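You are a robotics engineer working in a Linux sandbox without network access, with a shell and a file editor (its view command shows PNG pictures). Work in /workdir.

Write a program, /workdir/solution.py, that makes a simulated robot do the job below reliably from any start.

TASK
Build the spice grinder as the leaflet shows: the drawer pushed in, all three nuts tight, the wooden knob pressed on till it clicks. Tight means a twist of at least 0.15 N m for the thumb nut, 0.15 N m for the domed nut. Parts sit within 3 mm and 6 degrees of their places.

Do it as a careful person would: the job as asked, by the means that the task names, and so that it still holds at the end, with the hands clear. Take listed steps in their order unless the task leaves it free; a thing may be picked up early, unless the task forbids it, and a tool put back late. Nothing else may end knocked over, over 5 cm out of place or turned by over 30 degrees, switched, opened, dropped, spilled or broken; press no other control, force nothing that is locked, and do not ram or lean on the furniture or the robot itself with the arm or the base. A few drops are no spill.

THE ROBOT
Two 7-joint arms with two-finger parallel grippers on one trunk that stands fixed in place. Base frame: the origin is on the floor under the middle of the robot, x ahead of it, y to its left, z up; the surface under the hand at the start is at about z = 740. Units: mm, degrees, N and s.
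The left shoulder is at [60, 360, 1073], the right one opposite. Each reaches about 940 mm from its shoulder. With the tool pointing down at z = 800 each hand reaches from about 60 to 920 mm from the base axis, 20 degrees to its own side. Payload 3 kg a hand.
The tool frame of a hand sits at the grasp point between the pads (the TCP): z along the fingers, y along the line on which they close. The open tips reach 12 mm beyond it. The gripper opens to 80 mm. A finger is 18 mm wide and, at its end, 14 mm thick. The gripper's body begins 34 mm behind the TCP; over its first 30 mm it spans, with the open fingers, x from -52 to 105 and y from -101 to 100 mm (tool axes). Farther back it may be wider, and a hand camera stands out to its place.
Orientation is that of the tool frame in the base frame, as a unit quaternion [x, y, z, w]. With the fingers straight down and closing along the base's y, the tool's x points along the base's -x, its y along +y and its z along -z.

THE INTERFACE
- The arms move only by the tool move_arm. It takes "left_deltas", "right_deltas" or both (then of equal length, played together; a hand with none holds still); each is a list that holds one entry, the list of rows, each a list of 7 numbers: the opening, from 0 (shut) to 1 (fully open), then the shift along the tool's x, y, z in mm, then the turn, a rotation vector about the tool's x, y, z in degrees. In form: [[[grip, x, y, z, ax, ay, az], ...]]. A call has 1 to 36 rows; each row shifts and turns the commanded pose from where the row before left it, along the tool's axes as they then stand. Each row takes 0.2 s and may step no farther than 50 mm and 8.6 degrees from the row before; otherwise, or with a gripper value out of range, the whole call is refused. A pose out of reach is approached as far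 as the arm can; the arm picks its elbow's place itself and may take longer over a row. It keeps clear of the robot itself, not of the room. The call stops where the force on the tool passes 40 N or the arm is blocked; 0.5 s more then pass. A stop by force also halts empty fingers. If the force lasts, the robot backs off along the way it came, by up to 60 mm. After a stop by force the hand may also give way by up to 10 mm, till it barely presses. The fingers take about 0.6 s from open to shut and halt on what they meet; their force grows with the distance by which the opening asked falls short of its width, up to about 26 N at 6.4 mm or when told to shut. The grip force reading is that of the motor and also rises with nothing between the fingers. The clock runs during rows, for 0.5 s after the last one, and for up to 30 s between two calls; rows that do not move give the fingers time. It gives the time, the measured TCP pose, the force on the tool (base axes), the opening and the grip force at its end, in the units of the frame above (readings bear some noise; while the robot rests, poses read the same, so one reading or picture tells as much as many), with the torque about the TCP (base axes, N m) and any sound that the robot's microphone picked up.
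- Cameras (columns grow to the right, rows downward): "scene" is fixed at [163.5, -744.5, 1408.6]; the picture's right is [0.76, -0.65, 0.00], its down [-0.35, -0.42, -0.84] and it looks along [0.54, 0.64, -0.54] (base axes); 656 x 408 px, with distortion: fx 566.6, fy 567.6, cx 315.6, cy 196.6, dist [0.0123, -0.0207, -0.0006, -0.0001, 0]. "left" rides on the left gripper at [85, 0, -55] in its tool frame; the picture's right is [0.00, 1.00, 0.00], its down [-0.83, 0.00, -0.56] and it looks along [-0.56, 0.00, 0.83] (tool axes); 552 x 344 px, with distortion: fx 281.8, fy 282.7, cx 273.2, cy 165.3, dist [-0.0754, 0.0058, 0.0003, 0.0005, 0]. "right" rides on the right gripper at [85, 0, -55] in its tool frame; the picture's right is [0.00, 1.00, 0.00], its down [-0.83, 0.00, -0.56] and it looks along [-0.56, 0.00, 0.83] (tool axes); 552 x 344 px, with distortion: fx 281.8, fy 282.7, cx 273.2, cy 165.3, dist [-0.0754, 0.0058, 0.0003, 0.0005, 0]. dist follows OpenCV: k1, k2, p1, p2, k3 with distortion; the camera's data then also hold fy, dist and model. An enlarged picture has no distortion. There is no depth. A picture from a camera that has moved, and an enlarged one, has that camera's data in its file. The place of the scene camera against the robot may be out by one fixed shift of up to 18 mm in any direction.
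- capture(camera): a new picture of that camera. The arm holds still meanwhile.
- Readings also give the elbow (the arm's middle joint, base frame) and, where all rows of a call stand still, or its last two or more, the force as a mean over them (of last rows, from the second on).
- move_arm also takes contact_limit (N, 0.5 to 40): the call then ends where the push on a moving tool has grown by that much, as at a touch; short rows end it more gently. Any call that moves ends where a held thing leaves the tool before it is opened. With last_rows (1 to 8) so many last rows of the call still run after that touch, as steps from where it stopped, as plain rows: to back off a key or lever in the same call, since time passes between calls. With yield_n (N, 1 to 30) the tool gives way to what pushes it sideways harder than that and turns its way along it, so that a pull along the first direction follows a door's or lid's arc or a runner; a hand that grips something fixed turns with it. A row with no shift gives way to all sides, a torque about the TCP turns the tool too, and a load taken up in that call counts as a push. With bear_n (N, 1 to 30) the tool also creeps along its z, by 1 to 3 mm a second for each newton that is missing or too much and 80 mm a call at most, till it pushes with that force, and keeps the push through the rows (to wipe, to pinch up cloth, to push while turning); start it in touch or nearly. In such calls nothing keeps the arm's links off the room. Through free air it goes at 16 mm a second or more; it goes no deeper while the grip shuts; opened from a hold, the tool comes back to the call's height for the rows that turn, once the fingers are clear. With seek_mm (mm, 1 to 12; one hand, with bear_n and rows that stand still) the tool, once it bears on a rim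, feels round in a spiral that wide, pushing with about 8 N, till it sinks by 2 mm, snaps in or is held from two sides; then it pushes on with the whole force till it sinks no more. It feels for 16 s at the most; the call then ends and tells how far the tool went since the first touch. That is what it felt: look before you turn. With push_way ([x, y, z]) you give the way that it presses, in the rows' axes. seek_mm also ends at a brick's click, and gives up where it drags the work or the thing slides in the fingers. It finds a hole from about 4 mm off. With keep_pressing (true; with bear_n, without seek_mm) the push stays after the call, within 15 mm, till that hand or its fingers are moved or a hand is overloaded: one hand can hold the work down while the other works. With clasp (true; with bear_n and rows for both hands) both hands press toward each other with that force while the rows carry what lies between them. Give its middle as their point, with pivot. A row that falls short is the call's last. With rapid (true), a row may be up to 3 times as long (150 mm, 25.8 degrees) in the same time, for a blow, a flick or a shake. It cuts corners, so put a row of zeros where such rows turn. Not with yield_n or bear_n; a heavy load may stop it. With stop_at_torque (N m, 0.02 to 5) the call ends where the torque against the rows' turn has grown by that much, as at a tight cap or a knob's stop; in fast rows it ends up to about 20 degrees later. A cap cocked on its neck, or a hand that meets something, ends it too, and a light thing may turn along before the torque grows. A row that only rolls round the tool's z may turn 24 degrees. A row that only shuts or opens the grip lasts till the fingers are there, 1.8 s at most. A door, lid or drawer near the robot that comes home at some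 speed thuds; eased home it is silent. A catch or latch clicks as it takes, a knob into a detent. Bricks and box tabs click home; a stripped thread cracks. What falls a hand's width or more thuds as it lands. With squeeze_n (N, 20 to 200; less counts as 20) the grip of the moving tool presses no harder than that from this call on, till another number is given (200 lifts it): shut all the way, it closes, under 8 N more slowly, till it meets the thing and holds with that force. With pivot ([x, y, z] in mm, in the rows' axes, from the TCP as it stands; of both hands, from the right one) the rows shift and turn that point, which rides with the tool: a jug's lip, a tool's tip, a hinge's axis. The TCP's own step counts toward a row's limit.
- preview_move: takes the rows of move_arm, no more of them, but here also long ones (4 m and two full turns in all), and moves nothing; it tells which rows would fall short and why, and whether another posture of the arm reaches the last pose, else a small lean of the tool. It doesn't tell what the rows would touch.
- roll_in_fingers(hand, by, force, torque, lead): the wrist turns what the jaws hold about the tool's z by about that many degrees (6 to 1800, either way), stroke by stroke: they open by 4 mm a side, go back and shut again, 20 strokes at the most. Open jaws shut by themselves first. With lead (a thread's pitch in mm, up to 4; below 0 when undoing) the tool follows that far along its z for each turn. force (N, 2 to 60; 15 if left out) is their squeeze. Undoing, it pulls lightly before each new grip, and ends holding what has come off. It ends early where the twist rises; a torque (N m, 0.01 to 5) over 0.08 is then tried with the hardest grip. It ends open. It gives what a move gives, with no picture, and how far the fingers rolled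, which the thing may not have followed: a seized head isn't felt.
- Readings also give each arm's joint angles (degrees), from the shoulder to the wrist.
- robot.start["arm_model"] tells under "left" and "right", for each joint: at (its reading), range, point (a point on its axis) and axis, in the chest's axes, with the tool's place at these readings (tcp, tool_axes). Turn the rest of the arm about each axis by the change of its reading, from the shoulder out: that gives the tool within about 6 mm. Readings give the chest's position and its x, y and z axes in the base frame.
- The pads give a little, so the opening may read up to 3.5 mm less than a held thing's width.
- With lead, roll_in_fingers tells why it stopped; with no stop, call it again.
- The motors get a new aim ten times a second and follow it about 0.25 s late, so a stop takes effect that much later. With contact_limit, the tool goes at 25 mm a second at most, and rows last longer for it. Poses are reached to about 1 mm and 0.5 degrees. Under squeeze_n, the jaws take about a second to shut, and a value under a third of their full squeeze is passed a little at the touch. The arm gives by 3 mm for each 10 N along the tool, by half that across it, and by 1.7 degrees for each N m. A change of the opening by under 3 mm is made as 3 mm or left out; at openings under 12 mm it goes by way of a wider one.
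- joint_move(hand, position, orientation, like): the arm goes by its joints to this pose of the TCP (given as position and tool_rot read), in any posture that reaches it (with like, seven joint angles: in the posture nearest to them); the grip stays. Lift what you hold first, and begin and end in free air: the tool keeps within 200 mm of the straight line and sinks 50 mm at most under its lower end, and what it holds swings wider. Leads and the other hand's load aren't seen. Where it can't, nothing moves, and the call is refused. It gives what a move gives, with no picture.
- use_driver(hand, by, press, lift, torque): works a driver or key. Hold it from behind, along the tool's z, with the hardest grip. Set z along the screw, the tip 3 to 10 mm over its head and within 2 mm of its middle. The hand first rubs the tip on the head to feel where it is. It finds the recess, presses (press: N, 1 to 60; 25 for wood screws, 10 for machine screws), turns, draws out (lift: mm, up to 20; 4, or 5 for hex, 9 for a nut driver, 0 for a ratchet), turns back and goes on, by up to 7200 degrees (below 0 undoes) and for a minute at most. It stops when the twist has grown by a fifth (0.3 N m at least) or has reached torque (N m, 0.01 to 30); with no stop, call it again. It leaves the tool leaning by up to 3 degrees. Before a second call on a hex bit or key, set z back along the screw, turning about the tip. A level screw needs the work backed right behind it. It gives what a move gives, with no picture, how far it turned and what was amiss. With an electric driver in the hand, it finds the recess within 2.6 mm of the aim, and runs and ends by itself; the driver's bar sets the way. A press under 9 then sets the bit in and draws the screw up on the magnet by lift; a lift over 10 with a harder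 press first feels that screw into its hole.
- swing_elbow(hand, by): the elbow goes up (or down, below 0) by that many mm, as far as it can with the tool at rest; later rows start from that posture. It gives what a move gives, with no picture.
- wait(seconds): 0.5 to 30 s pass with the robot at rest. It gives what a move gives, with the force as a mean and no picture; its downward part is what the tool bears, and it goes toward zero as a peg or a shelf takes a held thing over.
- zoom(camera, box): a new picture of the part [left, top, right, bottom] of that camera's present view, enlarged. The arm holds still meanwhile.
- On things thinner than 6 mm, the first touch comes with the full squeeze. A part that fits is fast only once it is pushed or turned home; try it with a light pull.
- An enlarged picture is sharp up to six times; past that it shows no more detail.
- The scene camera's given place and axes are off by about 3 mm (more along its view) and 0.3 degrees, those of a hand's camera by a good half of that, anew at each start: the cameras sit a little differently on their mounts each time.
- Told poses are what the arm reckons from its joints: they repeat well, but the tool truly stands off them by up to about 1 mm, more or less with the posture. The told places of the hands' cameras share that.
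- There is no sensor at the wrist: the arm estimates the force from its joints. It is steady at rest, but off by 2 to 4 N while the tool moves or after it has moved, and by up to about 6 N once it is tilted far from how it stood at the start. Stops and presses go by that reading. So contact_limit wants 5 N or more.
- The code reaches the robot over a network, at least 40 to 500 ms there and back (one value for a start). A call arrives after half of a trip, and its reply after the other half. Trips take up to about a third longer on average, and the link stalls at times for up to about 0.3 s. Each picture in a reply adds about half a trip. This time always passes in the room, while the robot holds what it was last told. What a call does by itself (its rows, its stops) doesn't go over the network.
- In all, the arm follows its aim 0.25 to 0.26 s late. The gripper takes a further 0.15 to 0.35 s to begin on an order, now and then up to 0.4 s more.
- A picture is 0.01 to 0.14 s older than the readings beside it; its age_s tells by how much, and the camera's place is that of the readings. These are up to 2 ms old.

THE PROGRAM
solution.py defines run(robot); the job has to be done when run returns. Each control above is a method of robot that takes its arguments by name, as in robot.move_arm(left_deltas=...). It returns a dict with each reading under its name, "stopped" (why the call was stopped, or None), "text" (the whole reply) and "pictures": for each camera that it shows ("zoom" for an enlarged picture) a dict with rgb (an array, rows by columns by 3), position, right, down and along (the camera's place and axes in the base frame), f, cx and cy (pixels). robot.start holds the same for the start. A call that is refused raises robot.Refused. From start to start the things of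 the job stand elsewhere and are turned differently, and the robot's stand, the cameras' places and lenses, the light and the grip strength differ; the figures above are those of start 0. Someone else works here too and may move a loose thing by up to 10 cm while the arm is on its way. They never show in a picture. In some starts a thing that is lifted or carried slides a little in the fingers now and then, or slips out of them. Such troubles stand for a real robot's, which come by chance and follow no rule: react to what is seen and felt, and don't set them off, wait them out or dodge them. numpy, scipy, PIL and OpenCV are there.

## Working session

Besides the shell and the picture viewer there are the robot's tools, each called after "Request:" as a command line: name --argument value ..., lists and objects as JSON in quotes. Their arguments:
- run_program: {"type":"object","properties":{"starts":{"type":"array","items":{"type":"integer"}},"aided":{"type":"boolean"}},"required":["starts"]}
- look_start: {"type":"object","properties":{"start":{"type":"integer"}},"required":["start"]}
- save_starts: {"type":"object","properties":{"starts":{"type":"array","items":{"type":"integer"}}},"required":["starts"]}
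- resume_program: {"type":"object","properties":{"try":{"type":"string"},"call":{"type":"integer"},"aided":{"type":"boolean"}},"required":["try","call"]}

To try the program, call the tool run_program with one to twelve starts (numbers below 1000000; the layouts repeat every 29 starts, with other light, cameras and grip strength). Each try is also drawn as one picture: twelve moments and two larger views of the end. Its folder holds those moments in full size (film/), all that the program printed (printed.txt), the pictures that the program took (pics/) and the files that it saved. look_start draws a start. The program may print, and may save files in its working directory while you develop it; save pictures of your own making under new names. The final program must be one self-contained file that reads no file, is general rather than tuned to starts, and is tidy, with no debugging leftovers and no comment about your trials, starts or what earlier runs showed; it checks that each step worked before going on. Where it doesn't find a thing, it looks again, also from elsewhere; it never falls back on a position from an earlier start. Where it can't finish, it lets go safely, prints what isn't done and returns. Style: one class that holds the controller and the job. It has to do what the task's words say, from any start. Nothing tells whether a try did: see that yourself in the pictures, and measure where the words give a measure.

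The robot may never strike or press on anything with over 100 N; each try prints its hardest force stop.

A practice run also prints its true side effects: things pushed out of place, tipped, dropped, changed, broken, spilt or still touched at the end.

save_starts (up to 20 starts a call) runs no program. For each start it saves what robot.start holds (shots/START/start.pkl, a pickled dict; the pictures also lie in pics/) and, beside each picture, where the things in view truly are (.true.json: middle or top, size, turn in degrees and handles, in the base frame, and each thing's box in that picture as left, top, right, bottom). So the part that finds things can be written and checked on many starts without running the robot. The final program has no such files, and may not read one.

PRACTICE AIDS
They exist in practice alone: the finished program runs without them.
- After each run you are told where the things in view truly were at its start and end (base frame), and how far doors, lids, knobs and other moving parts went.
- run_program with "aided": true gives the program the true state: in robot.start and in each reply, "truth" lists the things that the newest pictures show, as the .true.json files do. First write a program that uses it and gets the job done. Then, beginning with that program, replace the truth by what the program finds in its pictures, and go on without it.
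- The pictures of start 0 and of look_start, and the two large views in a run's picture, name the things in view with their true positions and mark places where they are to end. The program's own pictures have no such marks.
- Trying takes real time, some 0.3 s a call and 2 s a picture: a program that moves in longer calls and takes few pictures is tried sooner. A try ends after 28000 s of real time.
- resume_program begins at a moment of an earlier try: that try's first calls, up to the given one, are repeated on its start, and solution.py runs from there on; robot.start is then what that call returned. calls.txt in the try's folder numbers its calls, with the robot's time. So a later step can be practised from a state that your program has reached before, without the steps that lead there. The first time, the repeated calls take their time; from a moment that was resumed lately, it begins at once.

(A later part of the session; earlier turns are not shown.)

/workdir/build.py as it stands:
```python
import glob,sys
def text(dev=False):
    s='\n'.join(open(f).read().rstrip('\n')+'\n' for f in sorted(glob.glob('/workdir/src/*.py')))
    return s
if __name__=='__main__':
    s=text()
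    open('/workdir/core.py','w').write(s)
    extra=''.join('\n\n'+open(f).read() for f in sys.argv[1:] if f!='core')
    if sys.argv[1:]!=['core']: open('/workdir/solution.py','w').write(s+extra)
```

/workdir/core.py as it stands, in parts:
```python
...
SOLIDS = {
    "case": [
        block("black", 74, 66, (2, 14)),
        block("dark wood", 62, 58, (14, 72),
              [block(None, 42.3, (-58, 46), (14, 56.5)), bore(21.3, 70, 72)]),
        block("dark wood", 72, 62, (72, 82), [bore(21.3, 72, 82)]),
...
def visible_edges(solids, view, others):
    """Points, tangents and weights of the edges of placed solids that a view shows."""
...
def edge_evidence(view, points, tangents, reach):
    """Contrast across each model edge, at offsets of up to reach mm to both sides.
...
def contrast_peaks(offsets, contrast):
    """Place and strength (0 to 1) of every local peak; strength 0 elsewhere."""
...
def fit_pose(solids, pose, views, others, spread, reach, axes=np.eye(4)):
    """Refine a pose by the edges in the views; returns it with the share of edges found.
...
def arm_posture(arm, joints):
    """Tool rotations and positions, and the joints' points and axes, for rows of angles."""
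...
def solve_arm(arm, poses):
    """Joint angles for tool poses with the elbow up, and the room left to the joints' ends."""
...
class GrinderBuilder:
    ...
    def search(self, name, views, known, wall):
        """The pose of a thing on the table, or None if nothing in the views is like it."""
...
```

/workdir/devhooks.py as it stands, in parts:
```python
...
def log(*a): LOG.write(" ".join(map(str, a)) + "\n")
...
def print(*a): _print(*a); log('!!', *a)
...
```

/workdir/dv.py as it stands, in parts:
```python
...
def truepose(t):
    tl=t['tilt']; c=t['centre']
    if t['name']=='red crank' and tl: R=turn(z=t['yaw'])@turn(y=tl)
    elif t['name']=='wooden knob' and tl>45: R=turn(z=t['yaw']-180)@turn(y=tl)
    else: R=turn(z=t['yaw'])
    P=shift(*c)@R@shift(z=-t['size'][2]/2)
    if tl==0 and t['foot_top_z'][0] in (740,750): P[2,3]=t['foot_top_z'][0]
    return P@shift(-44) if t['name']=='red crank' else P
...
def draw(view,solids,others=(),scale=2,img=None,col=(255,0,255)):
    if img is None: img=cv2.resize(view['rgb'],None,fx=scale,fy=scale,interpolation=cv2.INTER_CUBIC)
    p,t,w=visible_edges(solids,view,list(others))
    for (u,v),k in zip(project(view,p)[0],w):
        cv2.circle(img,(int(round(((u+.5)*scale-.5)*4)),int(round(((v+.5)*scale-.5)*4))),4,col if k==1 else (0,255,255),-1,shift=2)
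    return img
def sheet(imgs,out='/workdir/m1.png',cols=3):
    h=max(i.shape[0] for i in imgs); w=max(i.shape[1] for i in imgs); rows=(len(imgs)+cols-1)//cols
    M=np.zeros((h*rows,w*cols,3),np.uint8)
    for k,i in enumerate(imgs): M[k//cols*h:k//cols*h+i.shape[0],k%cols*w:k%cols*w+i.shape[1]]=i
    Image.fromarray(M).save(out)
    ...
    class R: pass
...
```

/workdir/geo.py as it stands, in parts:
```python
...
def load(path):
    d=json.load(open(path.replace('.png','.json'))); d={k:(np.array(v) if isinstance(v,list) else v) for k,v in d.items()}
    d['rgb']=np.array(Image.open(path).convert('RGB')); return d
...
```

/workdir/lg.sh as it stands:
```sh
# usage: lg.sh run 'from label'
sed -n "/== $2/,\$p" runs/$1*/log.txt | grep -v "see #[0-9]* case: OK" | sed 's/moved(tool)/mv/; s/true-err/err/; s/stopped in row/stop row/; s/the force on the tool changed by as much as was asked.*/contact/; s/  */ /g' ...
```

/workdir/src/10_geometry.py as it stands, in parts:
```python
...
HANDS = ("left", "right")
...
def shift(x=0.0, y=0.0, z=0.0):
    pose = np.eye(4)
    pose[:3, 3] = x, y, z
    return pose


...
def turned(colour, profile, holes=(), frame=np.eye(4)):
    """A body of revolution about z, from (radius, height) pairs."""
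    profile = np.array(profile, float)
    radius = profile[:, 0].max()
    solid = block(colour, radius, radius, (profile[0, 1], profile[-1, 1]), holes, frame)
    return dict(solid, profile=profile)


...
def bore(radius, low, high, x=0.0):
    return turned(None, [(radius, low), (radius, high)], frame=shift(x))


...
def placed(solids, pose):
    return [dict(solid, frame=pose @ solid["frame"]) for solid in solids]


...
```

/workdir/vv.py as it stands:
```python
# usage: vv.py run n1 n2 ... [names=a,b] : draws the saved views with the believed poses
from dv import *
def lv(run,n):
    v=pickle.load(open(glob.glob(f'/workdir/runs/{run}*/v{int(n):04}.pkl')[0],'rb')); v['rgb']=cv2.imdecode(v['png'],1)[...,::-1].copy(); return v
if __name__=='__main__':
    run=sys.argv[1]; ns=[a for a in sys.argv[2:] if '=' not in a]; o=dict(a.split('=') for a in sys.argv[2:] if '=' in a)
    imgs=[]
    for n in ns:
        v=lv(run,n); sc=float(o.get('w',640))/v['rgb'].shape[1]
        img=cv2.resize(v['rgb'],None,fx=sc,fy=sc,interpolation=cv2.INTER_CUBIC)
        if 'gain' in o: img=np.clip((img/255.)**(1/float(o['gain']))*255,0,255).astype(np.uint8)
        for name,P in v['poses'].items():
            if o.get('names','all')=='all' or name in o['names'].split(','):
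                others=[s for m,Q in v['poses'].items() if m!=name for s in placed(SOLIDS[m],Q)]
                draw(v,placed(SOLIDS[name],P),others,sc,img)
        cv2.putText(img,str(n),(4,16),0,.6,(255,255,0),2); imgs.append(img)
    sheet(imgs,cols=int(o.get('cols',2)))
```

```bash
cd /workdir && sh lg.sh 034_start0 "hopper" 220 | head -20; echo; sh lg.sh 034_start8 "drawer" 220 | head -22;  sh lg.sh 034_start8 "bridge" 220 | head -12; sh lg.sh 034_start8 "collar" 220 | grep -v "survey" | head -70
```

```text
== hopper (call 157, 289 s, real 799)
 pick hopper left at [514. 358. 776.] heading -0 lean [29. -0. -0.]
 see #161 hopper: OK q0.61 c0.55 [514.44 314.95 739.54] y-0.04 t0.09 mv [-0.56 -0.38 -0.63] [0.37 0.09 0. ] err [-0.6 -0.04 -0.46] yaw 106.0 tilt 0
 #163 298s l {'contact_limit': 10} p[514.9, 358.0, 776.8] F[-1.1, 0.5, 1.3] gap 20.1 
 gap 4.2
 #168 305s l {} p[618.6, 171.4, 972.3] F[-1.5, 0.3, -1.1] gap 0.0 stop row 10 (left hand): the held thing left the tool; the commanded pose is now the heard: thud
!! hopper: the left hand was stopped on its way
== RECOVER (call 168, 305 s, real 805)
 survey {'leafle': (966.0, -319.0, -98), 'case': (679.0, 22.0, -164), 'hopper': (514.0, 315.0, 0), 'bridge': (756.0, -215.0, 97), 'rest': (729.0, -217.0, 96), 'crank': (529.0, -140.0, 8), 'knob': (400.0, -54.0, -29), 'co
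 put down [460. 60. 740.] y0.00 t0.00
!! hopper: the hopper slipped out of the fingers
== RECOVER (call 185, 325 s, real 817)
!! hopper: not found: hopper
== RECOVER (call 213, 355 s, real 838)
!! hopper: not found: hopper
== RECOVER (call 239, 384 s, real 857)
!! hopper: not found: hopper

== drawer (call 45, 94 s, real 241)
 pick drawer left at [710. 483. 776.] heading -15 lean [-0. 0. 0.]
 see #49 drawer: OK q0.70 c0.62 [720.55 439.79 738.94] y-105.03 t0.16 mv [ 0.25 -0.36 1.06] [-0.04 0.16 0. ] err [ 1.61 -0.24 -0.56] yaw -105.0 tilt 0
 #51 107s l {'contact_limit': 10} p[709.2, 483.3, 773.9] F[-0.9, 0.7, -1.5] gap 22.0 
 gap 4.5
 #54 111s l {} p[709.2, 482.6, 902.0] F[1.1, -0.5, -1.8] gap 0.0 stop row 3 (left hand): the held thing left the tool; the commanded pose is now the 
!! drawer: the left hand was stopped on its way
== RECOVER (call 54, 111 s, real 249)
 survey {'leafle': (962.0, -363.0, -92), 'case': (620.0, 61.0, -73), 'drawer': (721.0, 440.0, -105), 'hopper': (573.0, 300.0, 0), 'bridge': (773.0, -234.0, 72), 'rest': (746.0, -226.0, 73), 'crank': (439.0, -153.0, -99),
 put down [720.72 439.81 740. ] y-105.00 t0.00
!! drawer: the drawer slipped out of the fingers
== RECOVER (call 71, 136 s, real 274)
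 survey {'leafle': (959.0, -362.0, -92), 'case': (620.0, 61.0, -73), 'drawer': (699.0, 457.0, -101), 'hopper': (572.0, 299.0, 0), 'bridge': (771.0, -235.0, 73), 'rest': (746.0, -227.0, 73), 'crank': (439.0, -153.0, -99),
== RECOVERED (call 86, 153 s, real 319)
 pick drawer left at [685. 500. 776.] heading -11 lean [ 0. 0. -0.]
 see #91 drawer: OK q0.72 c0.65 [700.74 457.67 738.13] y-100.73 t0.33 mv [-1.47 0.69 1.28] [-0.07 0.09 -0.02] err [ 0.86 0.63 -1.37] yaw -101.0 tilt 0
 #94 175s l {'contact_limit': 10} p[686.2, 501.0, 774.4] F[0.4, -0.3, -1.7] gap 22.0 
 gap 4.5
 see #101 drawer: OK q0.64 c0.56 [483.37 20.52 761.93] y-73.47 t0.62 mv [0.53 0.23 0.03] [-0.39 0.86 -0.09] err [ 1.61 1.45 -1.57] yaw -74.0 tilt 0
 #104 191s l {'contact_limit': 6} p[530.4, 75.4, 789.0] F[-0.4, 0.9, -2.8] gap 4.5 
== push (call 106, 194 s, real 337)
 see #109 drawer: OK q0.68 c0.66 [562.81 44.23 753.03] y-74.31 t0.63 mv [-0.5 0.5 0.56] [-0.18 -0.39 -0.03] err [ 1.59 1.12 -0.47] yaw -74.0 tilt 0
== bridge (call 205, 314 s, real 409)
 pick bridge right at [ 780. -207. 763.] heading 73 lean [-0. -0. 0.]
 see #210 bridge: OK q0.73 c0.58 [ 772.73 -233.17 747.9 ] y72.88 t0.20 mv [-1.9 -0.75 0.79] [0. 0.11 0.27] err [ 0.73 2.81 -2.1 ] yaw -107.0 tilt 0
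 #212 327s r {'contact_limit': 10} p[781.8, -205.3, 762.4] F[2.2, -0.3, 2.2] gap 44.0 stop row 8 (right hand): contact
!! bridge: the right hand met something
== RECOVER (call 213, 328 s, real 415)
 survey {'leafle': (959.0, -362.0, -92), 'case': (620.0, 61.0, -74), 'bridge': (772.0, -235.0, 73), 'rest': (745.0, -227.0, 73), 'crank': (438.0, -153.0, -99), 'knob': (635.0, -201.0, -67), 'collar': (507.0, -149.0, 0), 
== RECOVERED (call 228, 344 s, real 429)
 pick bridge right at [ 763. -263. 762.] heading 73 lean [-0. -0. 0.]
 see #233 bridge: OK q0.62 c0.52 [ 772.58 -233.48 748.04] y72.85 t0.58 mv [-2.09 -0.32 -0.16] [ 0. -0.44 0.38] err [ 0.58 2.48 -1.96] yaw -107.0 tilt 0
 #235 359s r {'contact_limit': 10} p[764.4, -260.9, 762.4] F[1.1, -2.0, 3.1] gap 44.0 
 gap 27.8
== collar (call 405, 868 s, real 772)
 pick collar right at [ 507. -149. 754.] heading -0 lean [-0. 0. -0.]
 see #409 collar: OK q0.39 c0.51 [ 507.36 -149.15 740.4 ] y-0.00 t0.11 mv [-0.52 -0.05 -0.13] [ 0. -0.19 0. ] err [-0.65 -0.15 0.9 ] yaw -40.0 tilt 0
 #411 878s r {'contact_limit': 10} p[507.6, -149.8, 754.4] F[1.1, -1.0, 0.9] gap 56.0 
 #415 883s r {} p[507.5, -150.0, 776.4] F[-0.5, 1.4, -2.2] gap 0.0 stop row 4 (right hand): the held thing left the tool; the commanded pose is now the 
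!! collar: the collar slipped out of the fingers
== RECOVER (call 415, 883 s, real 777)
== RECOVERED (call 430, 897 s, real 787)
 pick collar right at [ 507. -149. 754.] heading -0 lean [0. 0. 0.]
 see #435 collar: OK q0.36 c0.51 [ 507.25 -149.86 740.4 ] y-0.00 t0.20 mv [-0.52 -0.84 -0.47] [-0.03 -0.22 -0. ] err [-0.77 0.14 0.9 ] yaw -44.0 tilt 0
 #438 911s r {'contact_limit': 10} p[506.7, -149.3, 754.7] F[-0.9, -1.8, 0.2] gap 56.2 
 gap 38.0
 see #445 collar: OK q0.45 c0.59 [623.21 61.1 921.12] y1.26 t0.80 mv [-0.72 0.06 -0.33] [-0.03 0.33 0. ] err [0.27 1.09 0.62] yaw -43.0 tilt 1
 see #445 shaft: OK q0.36 c0.42 [622. 60.98 808.72] y1.09 t0.26 mv [-0.06 0.42 0.17] [-0.12 -0.09 -0. ] err [-1.13 0.79 -0.78] yaw -109.0 tilt 0
 #448 924s r {'contact_limit': 6} p[621.9, 60.4, 894.8] F[-0.5, 1.9, 1.6] gap 38.0 stop row 12 (right hand): contact
 see #452 collar: OK q0.65 c0.61 [622.01 60.55 881.67] y1.13 t0.44 mv [-0.55 0.41 -1.77] [-0.12 0.42 -0. ] err [0.04 0.54 1.17] yaw -43.0 tilt 0
 sighted collar True [ -0.26 0.63 142.77] y75.00 t0.44
== crank (call 452, 927 s, real 800)
 pick crank right at [ 425. -241. 765.] heading 21 lean [ 0. 10. -0.]
 see #456 crank: OK q0.58 c0.67 [ 439.49 -152.65 739.13] y-99.69 t1.30 mv [-0.58 -0.27 -0.77] [ 1.08 -0.17 0.87] err [-0.05 0.24 0.42] yaw -99.0 tilt 0
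 #458 938s r {'contact_limit': 10} p[424.3, -241.5, 766.4] F[-0.7, -0.9, 0.7] gap 25.0 
 gap 7.0
 put down [471.11 -28.89 740. ] y-135.00 t0.00
 see #462 crank: OK q0.62 c0.69 [471.49 -28.76 756.52] y-134.63 t0.64 mv [-1.54 -0.27 1. ] [ 0.67 -0.37 -0.03] err [ 1.55 0.06 -0.71] yaw -134.0 tilt 0
 #465 946s r {'contact_limit': 6} p[406.6, -91.7, 766.0] F[-2.8, -1.2, 3.8] gap 7.0 
 pick crank right at [472. -29. 754.] heading 45 lean [-0. 0. -0.]
 see #471 crank: FAIL q0.14 c0.14 [469.24 -25.52 739.58] y-135.20 t0.42 mv [-0.52 3.96 0.41] [0.24 0.35 0.05] err [-44.96 -22.43 0.35] yaw -135.0 tilt 0
!! crank: the crank is not where it was
== RECOVER (call 471, 954 s, real 813)
== RECOVERED (call 486, 969 s, real 823)
 pick crank right at [513. -3. 755.] heading 45 lean [ 0. -10. 0.]
 see #491 crank: OK q0.61 c0.76 [512.83 -3.42 739.54] y-135.00 t2.11 mv [ 0.27 -0.62 0.18] [-0.15 2.02 0.08] err [-0.92 -0.21 1.65] yaw -135.0 tilt 0
 #493 987s r {'contact_limit': 10} p[512.7, -2.9, 754.8] F[1.4, -4.0, 1.8] gap 39.0 
 gap 21.5
 put down [484. -60. 740.] y180.00 t0.00
 #500 995s r {} p[486.9, -54.8, 773.7] F[0.2, 0.4, 0.6] gap 0.0 stop row 7 (right hand): the held thing left the tool; the commanded pose is now the 
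!! crank: the right hand was stopped on its way
== RECOVER (call 500, 995 s, real 834)
 put down [ 524. -220. 740.] y180.00 t0.00
!! crank: the crank slipped out of the fingers
== RECOVER (call 517, 1016 s, real 845)
== RECOVERED (call 532, 1031 s, real 856)
 pick crank right at [502. -28. 753.] heading 24 lean [-0. 0. -0.]
 see #537 crank: OK q0.57 c0.77 [501. -28.99 740.23] y-155.72 t2.25 mv [ 1.54 -0.32 -0.99] [ 0.57 2.02 -0.06] err [-1.7 -0.76 2.4 ] yaw -156.0 tilt 0
 #542 1049s r {'contact_limit': 10} p[501.1, -28.9, 753.8] F[-1.2, -1.5, 1.0] gap 39.0 
 gap 21.5
 see #547 crank: OK q0.60 c0.79 [620.87 59.76 920.8 ] y-99.58 t0.52 mv [0.17 0.41 0.2 ] [-0.12 0.35 -0.56] err [-0.42 -2.52 -0.31] yaw -100.0 tilt 0
 see #547 shaft: FAIL q0.00 c0.00 [621.76 60.19 808.74] y0.91 t0.25 mv [0. 0. 0.] [ 0. -0. -0.] err [-1.14 -0.01 -0.76] yaw -109.0 tilt 0
 #549 1060s r {'contact_limit': 6} p[622.6, 59.8, 904.6] F[-0.3, -2.8, 0.8] gap 21.5 stop row 10 (right hand): contact
 #550 1065s r {'bear_n': 5} p[622.0, 60.7, 904.5] F[-1.6, -3.0, 4.8] gap 21.5 
 #551 1073s r {'bear_n': 5} p[622.7, 60.4, 904.4] F[-0.6, -2.2, 5.6] gap 21.5 
 #552 1076s r {'bear_n': 5} p[622.2, 60.5, 904.6] F[-1.3, -1.3, 6.0] gap 21.5 
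 #553 1082s r {'bear_n': 5} p[622.1, 60.4, 904.7] F[-0.7, -3.0, 3.4] gap 21.5 
 see #557 crank: OK q0.44 c0.81 [620.84 59.61 894.83] y-93.16 t13.71 mv [ 0.23 1.1 -6.04] [ -0.09 -13.52 -7.15] err [ 0.23 -2.02 -0.44] yaw -94.0 tilt 13
 sighted crank True [ -0.25 -1.06 156.05] y-19.10 t13.56
== domed nut (call 557, 1085 s, real 900)
!! domed nut: the domed nut is out of reach
== RECOVER (call 557, 1085 s, real 901)
== RECOVERED (call 572, 1101 s, real 909)
!! domed nut: the domed nut is out of reach
== RECOVER (call 572, 1101 s, real 909)
== RECOVERED (call 585, 1115 s, real 917)
!! domed nut: the domed nut is out of reach
== RECOVER (call 585, 1115 s, real 918)
== RECOVERED (call 598, 1129 s, real 926)
!! domed nut: the domed nut is out of reach
== RECOVER (call 598, 1129 s, real 927)
== RECOVERED (call 611, 1144 s, real 934)
 pick domed nut right at [ 891. -106. 756.] heading 165 lean [ 0. 40. -0.]
 see #616 domed nut: OK q0.92 c0.73 [ 892.78 -107.66 740.2 ] y-0.03 t0.43 mv [ 2.8 0.87 -0.36] [0. 0. 0.] err [-0.24 0.28 0.7 ] yaw -51.0 tilt 0
```

```bash
cd /workdir && cat > t16.py <<'E'
from dv import *
for r in sys.argv[1:]:
    print(r)
    last={}
    for f in sorted(glob.glob(f'runs/{r}/state*.pkl')):
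        s=pickle.load(open(f,'rb')); R=s['reading']
        for h in HANDS:
            P=shift(*R[h+'_position']); P[:3,:3]=Rotation.from_quat(R[h+'_tool_rot']).as_matrix()
            j,room=solve_arm(s['arms'][h],[P]); el=arm_posture(s['arms'][h],j)[2][3,0]
            J=np.array(R[h+'_joint angles']); d=norm(el-R[h+'_elbow'])
            if (d>90 or np.abs(J-j[0]).max()>70) and norm(J-last.get(h,0))>5: print(' ',f[-8:-4],h,P[:3,3].round(),J.round(),'mine',j[0].round(),'elbow',np.round(R[h+'_elbow']),el.round())
            last[h]=J
E
python t16.py 034_start4 034_start7 034_start5 034_start9 034_start8 034_start1| sed 's/  */ /g; s/\.//g' | cut -c1-170
```

```text
034_start4
 0046 left [641 76 867] [-18 40 44 112 -13 31 -62] mine [ 18 30 6 111 28 34 -90] elbow [ 313 384 1278] [ 275 281 1306]
 0069 left [600 90 836] [-12 37 40 114 -36 41 53] mine [ 21 29 5 116 -5 34 33] elbow [ 308 360 1286] [ 267 272 1310]
 0081 left [630 54 922] [-11 36 45 103 -31 54 50] mine [ 23 27 6 105 -3 49 33] elbow [ 298 348 1296] [ 254 268 1319]
 0155 left [714 115 894] [-22 55 49 84 -9 62 -8] mine [ 10 43 5 83 29 66 -28] elbow [ 353 410 1209] [ 330 306 1249]
 0178 left [ 453 520 1162] [-70 -33 39 130 20 78 -41] mine [-24 -25 2 130 1 74 -23] elbow [ 69 231 1373] [ 10 334 1395]
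 0218 left [ 480 121 1020] [-88 -6 113 121 14 76 18] mine [ 21 3 6 121 8 75 23] elbow [ 133 290 1383] [ 147 318 1385]
 0231 left [ 480 120 1020] [-54 21 86 121 -10 75 39] mine [ 21 3 6 121 9 75 23] elbow [ 198 409 1365] [ 147 318 1385]
 0244 left [ 480 119 1019] [-55 33 90 120 -21 78 47] mine [ 21 3 6 121 9 75 23] elbow [ 226 452 1339] [ 147 318 1385]
 0271 left [687 -4 938] [-11 61 65 78 -56 76 -32] mine [ 26 39 6 82 -5 60 -55] elbow [ 362 344 1197] [ 292 238 1268]
 0271 right [ 451 -521 1160] [ 22 -32 -37 130 -19 77 -6] mine [-24 -25 2 131 1 74 -23] elbow [ -23 -448 1376] [ 9 -334 1395]
 0282 left [686 -4 932] [ -17 81 88 78 -81 90 -209] mine [ 26 39 6 83 -4 57 123] elbow [ 383 371 1121] [ 292 239 1269]
 0283 left [686 -3 974] [ -16 85 98 76 -88 99 -209] mine [ 26 36 6 81 -4 62 122] elbow [ 384 366 1113] [ 283 243 1281]
034_start7
 0083 left [700 141 867] [ 45 41 -31 96 26 50 4] mine [15 36 5 98 -4 46 21] elbow [ 274 204 1265] [ 303 289 1279]
 0122 left [ 447 520 1160] [ 42 -44 -49 129 -31 84 6] mine [-24 -25 2 131 1 74 -23] elbow [ -33 526 1339] [ 5 333 1394]
 0161 left [704 104 882] [ 158 -58 -120 88 -53 66 5] mine [ 18 38 5 92 -4 51 -20] elbow [ 356 405 1204] [ 305 275 1272]
 0197 left [703 104 929] [ 153 -59 -111 89 -58 72 52] mine [18 33 5 93 -4 53 25] elbow [ 350 423 1209] [ 288 280 1293]
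 0218 left [702 169 896] [ 131 -74 -105 102 -51 52 36] mine [ 7 32 5 103 40 46 -17] elbow [ 322 543 1142] [ 294 325 1298]
 0238 left [ 450 519 1161] [ 62 -63 -55 126 -48 98 20] mine [-24 -25 2 131 0 74 -22] elbow [ -2 621 1260] [ 8 334 1394]
 0284 left [761 104 938] [ 162 -64 -115 71 -57 76 45] mine [17 43 5 75 -4 61 23] elbow [ 367 381 1182] [ 322 274 1247]
 0300 left [763 105 927] [ 159 -88 -84 68 -91 96 -209] mine [ 17 45 5 73 -4 62 126] elbow [ 384 395 1091] [ 327 273 1239]
 0301 left [763 106 942] [ 159 -85 -86 68 -88 96 -209] mine [ 17 44 5 72 -4 64 126] elbow [ 383 394 1106] [ 324 274 1244]
 0304 left [762 107 970] [ 160 -85 -82 67 -89 99 -209] mine [ 17 42 5 71 -4 67 126] elbow [ 383 391 1112] [ 319 275 1253]
 0306 left [762 108 990] [ 160 -83 -82 66 -87 100 -209] mine [ 17 41 5 70 -4 68 126] elbow [ 381 389 1124] [ 316 276 1258]
034_start5
 0194 left [ 449 519 1161] [ 13 -29 -29 131 -15 76 -9] mine [-23 -25 1 131 0 74 -22] elbow [ -21 421 1384] [ 6 335 1394]
 0447 left [557 103 978] [ -41 99 109 116 -90 111 -208] mine [ 23 8 4 122 -1 50 106] elbow [ 351 508 1051] [ 175 304 1374]
 0447 right [554 8 888] [ -44 78 75 128 38 6 -129] mine [ 20 28 3 123 106 63 -152] elbow [ 340 -521 1118] [ 268 -278 1312]
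 0450 left [ 557 105 1020] [ -38 99 114 113 -88 116 -209] mine [ 23 5 4 120 -1 55 105] elbow [ 357 496 1059] [ 159 312 1381]
 0450 right [551 -36 900] [ -51 74 76 132 37 10 -128] mine [ 16 25 3 127 101 66 -152] elbow [ 316 -552 1139] [ 258 -299 1326]
 0453 right [549 -79 911] [ -58 70 76 135 36 16 -126] mine [ 11 22 2 130 97 69 -151] elbow [ 287 -577 1161] [ 249 -319 1336]
 0456 right [ 547 -122 922] [ -65 66 77 138 36 22 -125] mine [ 6 19 2 132 92 71 -150] elbow [ 256 -596 1185] [ 239 -338 1346]
034_start9
 0518 right [726 44 972] [-127 -60 135 52 38 80 18] mine [27 52 8 54 -6 74 34] elbow [ 289 -154 1183] [ 321 -214 1204]
 0533 right [ 450 -521 1160] [-65 -32 35 130 18 77 -39] mine [-27 -25 4 131 2 74 -24] elbow [ 58 -242 1378] [ 10 -328 1394]
034_start8
 0517 left [ 451 520 1160] [ 15 -29 -31 130 -15 76 -9] mine [-23 -24 0 131 0 74 -22] elbow [ -18 425 1384] [ 9 339 1395]
 0557 left [ 452 520 1160] [ 21 -31 -36 130 -18 77 -6] mine [-22 -24 0 130 0 74 -23] elbow [ -21 444 1378] [ 9 339 1395]
034_start1
 0083 right [ 449 -519 1161] [ 42 -43 -49 129 -31 84 6] mine [-24 -25 2 131 0 74 -23] elbow [ -29 -523 1342] [ 8 -333 1394]
 0087 left [652 211 821] [ 45 38 -32 112 31 40 -4] mine [ 10 32 4 113 -4 35 18] elbow [ 265 214 1281] [ 293 313 1297]
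 0119 right [ 450 -520 1159] [ 38 -40 -47 129 -28 82 3] mine [-25 -25 2 131 1 74 -24] elbow [ -30 -505 1352] [ 8 -333 1394]
 0224 left [ 453 520 1162] [ 34 -37 -44 129 -25 80 0] mine [-24 -24 1 130 1 74 -23] elbow [ -26 487 1361] [ 10 336 1395]
 0224 right [596 -8 925] [ 79 39 -53 103 37 58 -7] mine [ 28 26 5 105 -3 51 17] elbow [ 171 -139 1286] [ 243 -252 1321]
 0249 right [566 -17 937] [ 78 28 -48 112 26 52 -1] mine [ 29 20 5 113 -3 48 18] elbow [ 160 -178 1325] [ 217 -264 1343]
 0408 left [ 451 520 1160] [ 41 -42 -49 129 -30 83 5] mine [-24 -25 1 131 0 74 -22] elbow [ -28 519 1344] [ 8 335 1395]
```

```bash
cd /workdir && python vv.py 034_start4 189 194 names="first thumb nut" gain=1.4 && python - <<'E'
import sys; sys.path.insert(0,'/workdir')
from dv import *
from vv import lv
imgs=[cv2.resize(lv(r,n)['rgb'],(640,400),interpolation=cv2.INTER_CUBIC) for r,n in (('034_start4',189),('034_start4',194),('034_start4',182),('034_start8',445))]
imgs=[np.clip((i/255.)**(1/1.4)*255,0,255).astype(np.uint8) for i in imgs]
v=lv('034_start4',189); draw(v,placed(SOLIDS['first thumb nut'],v['poses']['first thumb nut']),[],640/v['rgb'].shape[1],imgs[0])
sheet(imgs,cols=2)
E
```

```text
(no output)
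```

View /workdir/m1.png

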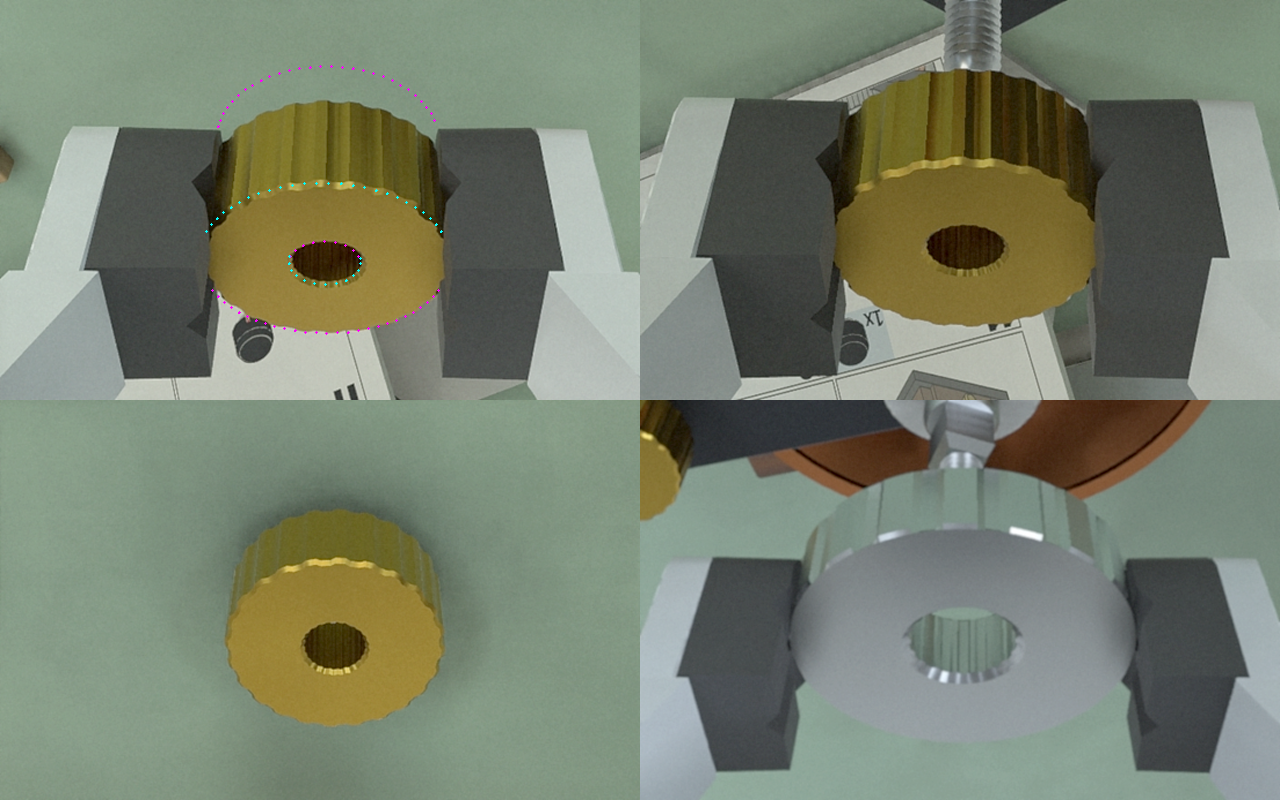

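```bash
cd /workdir && grep -n "== \(push\|tighten domed\|swing\|bushing\)" runs/034_start9/log.txt; sh lg.sh 034_start9 "tighten domed" 200 | head -24; ls runs/034_start9/v04[23]*
```

```text
31:== push (call 82, 168 s, real 333)
152:== bushing (call 325, 783 s, real 749)
212:== tighten domed (call 425, 942 s, real 863)
228:== swing (call 462, 1173 s, real 1080)
271:== swing back (call 532, 1269 s, real 1129)
== tighten domed (call 425, 942 s, real 863)
 see #429 crank: FAIL q0.57 c0.12 [639.42 22.58 893.4 ] y106.31 t12.27 mv [-0.97 0.79 -0.51] [-0.66 0.27 0.77] err [-0.47 4.37 -0.73] yaw 106.0 tilt 12
 sighted crank False [ -0.5 0.15 154.06] y92.33 t12.41
 #431 956s l {'contact_limit': 10} p[614.0, 108.2, 885.2] F[-2.3, 3.0, -0.4] gap 40.5 
 see #435 domed nut: OK q0.63 c0.61 [639.11 20.91 903.98] y-29.99 t0.24 mv [0.23 0.53 0.18] [-0.1 -0.11 0. ] err [ 1.07 0.89 -1.52] yaw -41.0 tilt 1
 sighted domed nut True [ -0.07 0.57 165.82] y-45.00 t0.15
 #437 965s r {'contact_limit': 10} p[639.2, 20.4, 919.1] F[-0.7, 0.7, -1.0] gap 37.0 
 #438 1028s r {'by': 1800, 'force': 15, 'torque': 0.2, 'lead': 1.0} p[638.8, 19.4, 914.7] F[-0.8, 0.9, -1.2] gap 39.6 fingers rolled: 990.0 | strokes: 7
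 #439 1090s r {'by': 1800, 'force': 15, 'torque': 0.2, 'lead': 1.0} p[638.1, 18.8, 912.1] F[-1.6, 0.8, -0.3] gap 38.8 fingers rolled: 900.0 | strokes: 6
 #440 1137s r {'by': 1350.0, 'force': 15, 'torque': 0.2, 'lead': 1.0} p[637.9, 20.3, 911.0] F[-0.1, 1.3, -0.5] gap 39.3 the twist at the wrist rose to the torque asked for fingers rolled: 365.0 | stro
 wring True 39.3/0.14 24.4/0.04 24.4/0.34 24.5/0.34 24.8/0.5 25.3/0.44 25.5/0.08 25.1/0.11 24.4/0.36 24.8/0.53 25.3/0.45 25.5/0.27 39.3/0.03 39.3/0.09
 see #458 domed nut: OK q0.76 c0.58 [638.85 22.02 898.99] y-30.06 t0.31 mv [-0.15 1.47 -0.81] [ 0.17 -0.08 0. ] err [-0.2 0.03 -0.51] yaw -163.0 tilt 2
 sighted domed nut True [ 0.28 1.98 160.85] y-45.00 t0.22
== swing (call 462, 1173 s, real 1080)
 see #465 domed nut: OK q0.63 c0.49 [638.61 21.64 899.37] y-30.24 t0.36 mv [ 0.07 -0.42 -0.42] [ 0.29 -0.2 0.01] err [-0.38 -0.31 -0.13] yaw -163.0 tilt 2
 sighted domed nut True [ -0.14 2.05 161.27] y-45.01 t0.33
 #468 1181s l {'contact_limit': 10} p[638.5, 21.8, 914.2] F[-1.0, -0.2, 1.8] gap 36.4 
 see #474 crank: OK q0.64 c0.74 [639.61 20.16 889.38] y36.54 t0.32 mv [-0.26 -0.14 -0.77] [ 0.03 -0.15 0.43] err [ 2.03 0.37 -1.35] yaw 37.0 tilt 1
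 sighted crank True [ -0.3 0.05 150.77] y21.90 t0.15
 see #477 domed nut: OK q0.56 c0.58 [638.93 20.75 899.09] y-30.22 t0.69 mv [-0.29 -2. 0.22] [ 0.32 -0.14 -0. ] err [-0.14 -0.15 -0.41] yaw 127.0 tilt 1
 sighted domed nut True [ 0.65 0.2 161.04] y-45.01 t0.61
 #479 1198s l {'contact_limit': 10} p[638.5, 20.6, 914.3] F[-1.2, -0.3, 2.5] gap 36.4 
 see #485 crank: OK q0.60 c0.64 [638.44 20.51 887.99] y15.11 t0.28 mv [-0.21 0.4 0.8 ] [ 0.06 -0.36 -0.23] err [ 0.85 -0.03 -2.31] yaw 15.0 tilt 0
 sighted crank True [ -0.04 0.42 149.97] y0.23 t0.24
runs/034_start9/v0424.pkl
runs/034_start9/v0425.pkl
runs/034_start9/v0428.pkl
runs/034_start9/v0429.pkl
runs/034_start9/v0434.pkl
runs/034_start9/v0435.pkl
```

```bash
cd /workdir && python - <<'E'
from dv import *
from vv import lv
def g(i): return np.clip((cv2.resize(i,(640,400),interpolation=cv2.INTER_CUBIC)/255.)**(1/1.6)*255,0,255).astype(np.uint8)
import re
out=[]
for r in ('034_start9','034_start1','034_start5'):
    L=open(f'runs/{r}/log.txt').read()
    n=int(re.search(r'== tighten domed.*\n.*\n\s*see #(\d+) crank',L).group(1)); print(r,n)
    out.append(g(lv(r,n)['rgb']))
L=open('runs/034_start9/log.txt').read()
n=int(re.findall(r'see #(\d+) first thumb nut',L)[-1]); out.append(g(lv('034_start9',n)['rgb']))
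sheet(out,cols=2)
E
```

```text
034_start9 429
034_start1 473
034_start5 413
```

View /workdir/m1.png

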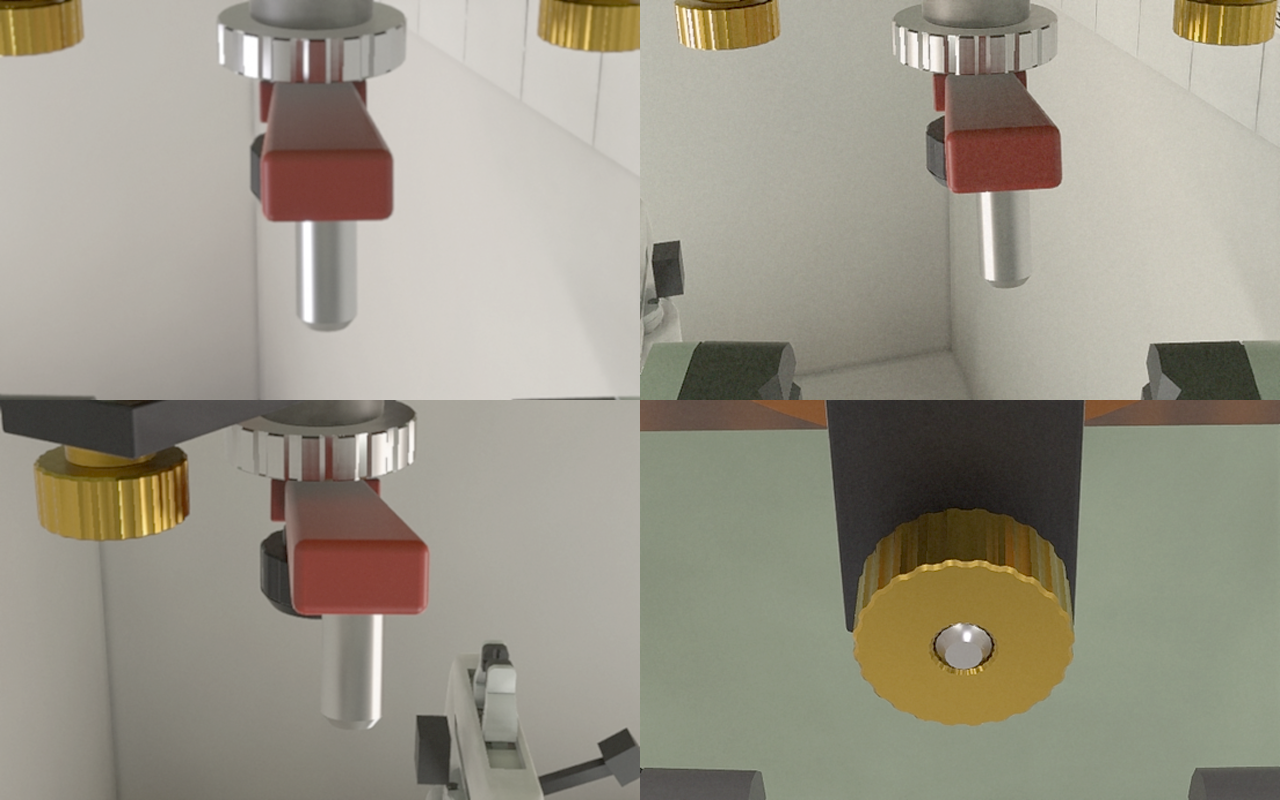

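```bash
cd /workdir && cat > t17.py <<'E'
from dv import *
from vv import lv
import re
def g(i,w=426): return np.clip((cv2.resize(i,(w,w*400//640),interpolation=cv2.INTER_CUBIC)/255.)**(1/1.7)*255,0,255).astype(np.uint8)
r=sys.argv[1]; L=open(f'runs/{r}/log.txt').read(); out=[]
for name in sys.argv[2:]:
    ns=[int(x) for x in re.findall(r'see #(\d+) '+name+':',L)]
    ns=[ns[0],ns[1],ns[-1] if name!='shaft' else ns[3]]
    for n in ns:
        v=lv(r,n); P=v['poses'][name]; others=[s for m,Q in v['poses'].items() if m!=name for s in placed(SOLIDS[m],Q)]
        Q,q=fit_pose(SOLIDS[name],P,[v],others,(2,2,2,.5,.5,.5),5)
        img=g(v['rgb']); draw(v,placed(SOLIDS[name],Q),others,426/v['rgb'].shape[1],img); cv2.putText(img,f'{n} {q:.2f}',(4,16),0,.5,(255,255,0),1); out.append(img)
sheet(out,cols=3)
E
python t17.py 034_start1 ring shaft bushing "domed nut"
```

```text
(no output)
```

View /workdir/m1.png

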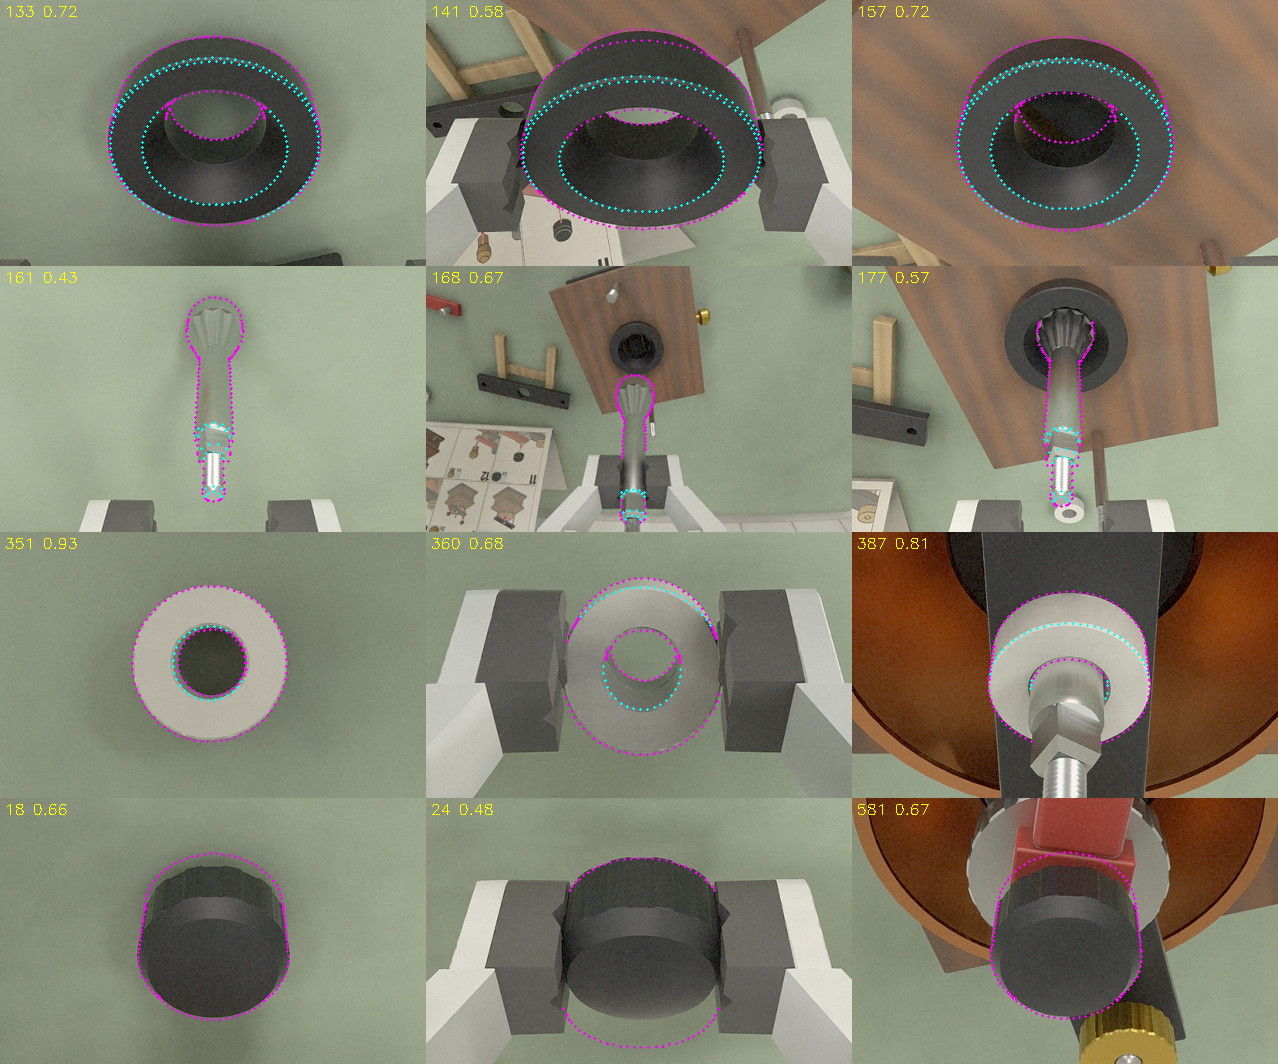

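```bash
cd /workdir && cat > t15.py <<'E'
from dv import *
from vv import lv
import re
def views(name,runs,maxn=14):
    out=[]
    for r in runs:
        L=open(f'runs/{r}/log.txt').read()
        for n in sorted(set(int(x) for x in re.findall(r'see #(\d+) ([a-z ]*)'.replace('([a-z ]*)','')+name+': OK',L))):
            v=lv(r,n); T=v['truth'].get('thumb nut' if 'thumb' in name else name); P=v['poses'][name]
            t=min(T,key=lambda t:norm(P[:3,3]-t['centre']))
            if t['tilt']>1 or norm(P[:2,3]-t['centre'][:2])>6: continue
            v['P']=shift(*t['centre'][:2],t['foot_top_z'][0]); v['others']=[s for m,Q in v['poses'].items() if m!=name for s in placed(SOLIDS[m],Q)]
            out.append(v)
    return out[::max(1,len(out)//maxn)]
def refine(V,make,p,free):
    def sc(p,P):
        S=make(p); tot=0
        for v,Q in zip(V,P):
            pts,t,w=visible_edges(placed(S,Q),v,v['others'][:0])
            o,c,_=edge_evidence(v,pts,t,1.5); pl,st=contrast_peaks(o,c)
            tot+=np.mean((st*np.exp(-.5*(pl/.25)**2)).max(axis=1))
        return tot/len(V)
    for it in range(3):
        r=[fit_pose(make(p),v['P'],[v],v['others'],(1.5,1.5,1,.3,.3,.3),4) for v in V]; P=[x[0] for x in r]
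        print(np.round([x[1] for x in r],2),np.mean([(Q-v['P'])[:3,3] for Q,v in zip(P,V)],axis=0))
        for k in list(free)*2:
            c=[p+np.eye(len(p))[k]*d for d in np.arange(-.8,.81,.2)]; p=c[np.argmax([sc(q,P) for q in c])]
        print(p,sc(p,P))
    out=[]
    for v,Q in list(zip(V,P))[:6]:
        img=np.clip((cv2.resize(v['rgb'],(426,266),interpolation=cv2.INTER_CUBIC)/255.)**(1/1.7)*255,0,255).astype(np.uint8)
        out.append(draw(v,placed(make(p),Q),v['others'],426/v['rgb'].shape[1],img))
    return out
if __name__=='__main__':
    R=['034_start1','034_start9','034_start5']
    a=refine(views('domed nut',R),lambda p:[turned('black',[(8,0),(8,p[0]),(p[1],p[0]),(p[1],p[2]),(p[3],p[4]),(4,19)])],np.array([4,12.8,14,10.5,17.5]),range(5))
    b=refine(views('first thumb nut',R),lambda p:[turned('brass',[(7.5,0),(7.5,p[0]),(p[1],p[0]),(p[1],14)],[bore(p[2],0,14)])],np.array([4,11.9,3.4]),range(3))
    sheet(a+b,cols=3)
E
OMP_NUM_THREADS=1 python t15.py
```

```text
[0.8  0.75 0.81 0.72 0.78 0.77 0.76 0.78 0.77 0.75 0.71 0.79 0.69 0.77 0.76 0.67 0.77 0.72 0.74 0.74] [ 0.34 -0.17  0.09]
[ 4.4 13.  14.  10.3 17.5] 0.8497391003861653
[0.83 0.79 0.84 0.82 0.85 0.8  0.84 0.83 0.82 0.84 0.74 0.84 0.79 0.83 0.82 0.78 0.84 0.87 0.82 0.84] [ 0.43 -0.12 -0.02]
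[ 4.4 13.  14.  10.3 17.5] 0.8608874124507677
[0.83 0.79 0.84 0.82 0.85 0.8  0.84 0.83 0.82 0.84 0.74 0.84 0.79 0.83 0.82 0.78 0.84 0.87 0.82 0.84] [ 0.43 -0.12 -0.02]
[ 4.4 13.  14.  10.3 17.5] 0.8608874124507677
[0.69 0.85 0.85 0.73 0.76 0.76 0.74 0.75 0.66 0.81 0.82 0.72 0.71 0.67 0.68 0.69 0.62 0.77 0.77 0.71 0.69 0.68 0.76 0.77] [ 1.11  0.01 -1.19]
[ 4.2 11.9  3.2] 0.7769919079658557
[0.68 0.81 0.84 0.76 0.76 0.77 0.77 0.77 0.65 0.8  0.81 0.74 0.72 0.67 0.69 0.72 0.62 0.74 0.75 0.72 0.7  0.7  0.77 0.78] [ 0.88 -0.04 -0.98]
[ 4.4 11.9  3.2] 0.7974098448369483
[0.72 0.8  0.83 0.79 0.79 0.8  0.79 0.8  0.67 0.81 0.84 0.76 0.75 0.7  0.73 0.75 0.63 0.73 0.75 0.75 0.73 0.72 0.79 0.8 ] [ 0.67 -0.08 -0.8 ]
[ 4.6 11.9  3.2] 0.8145113878394107
```

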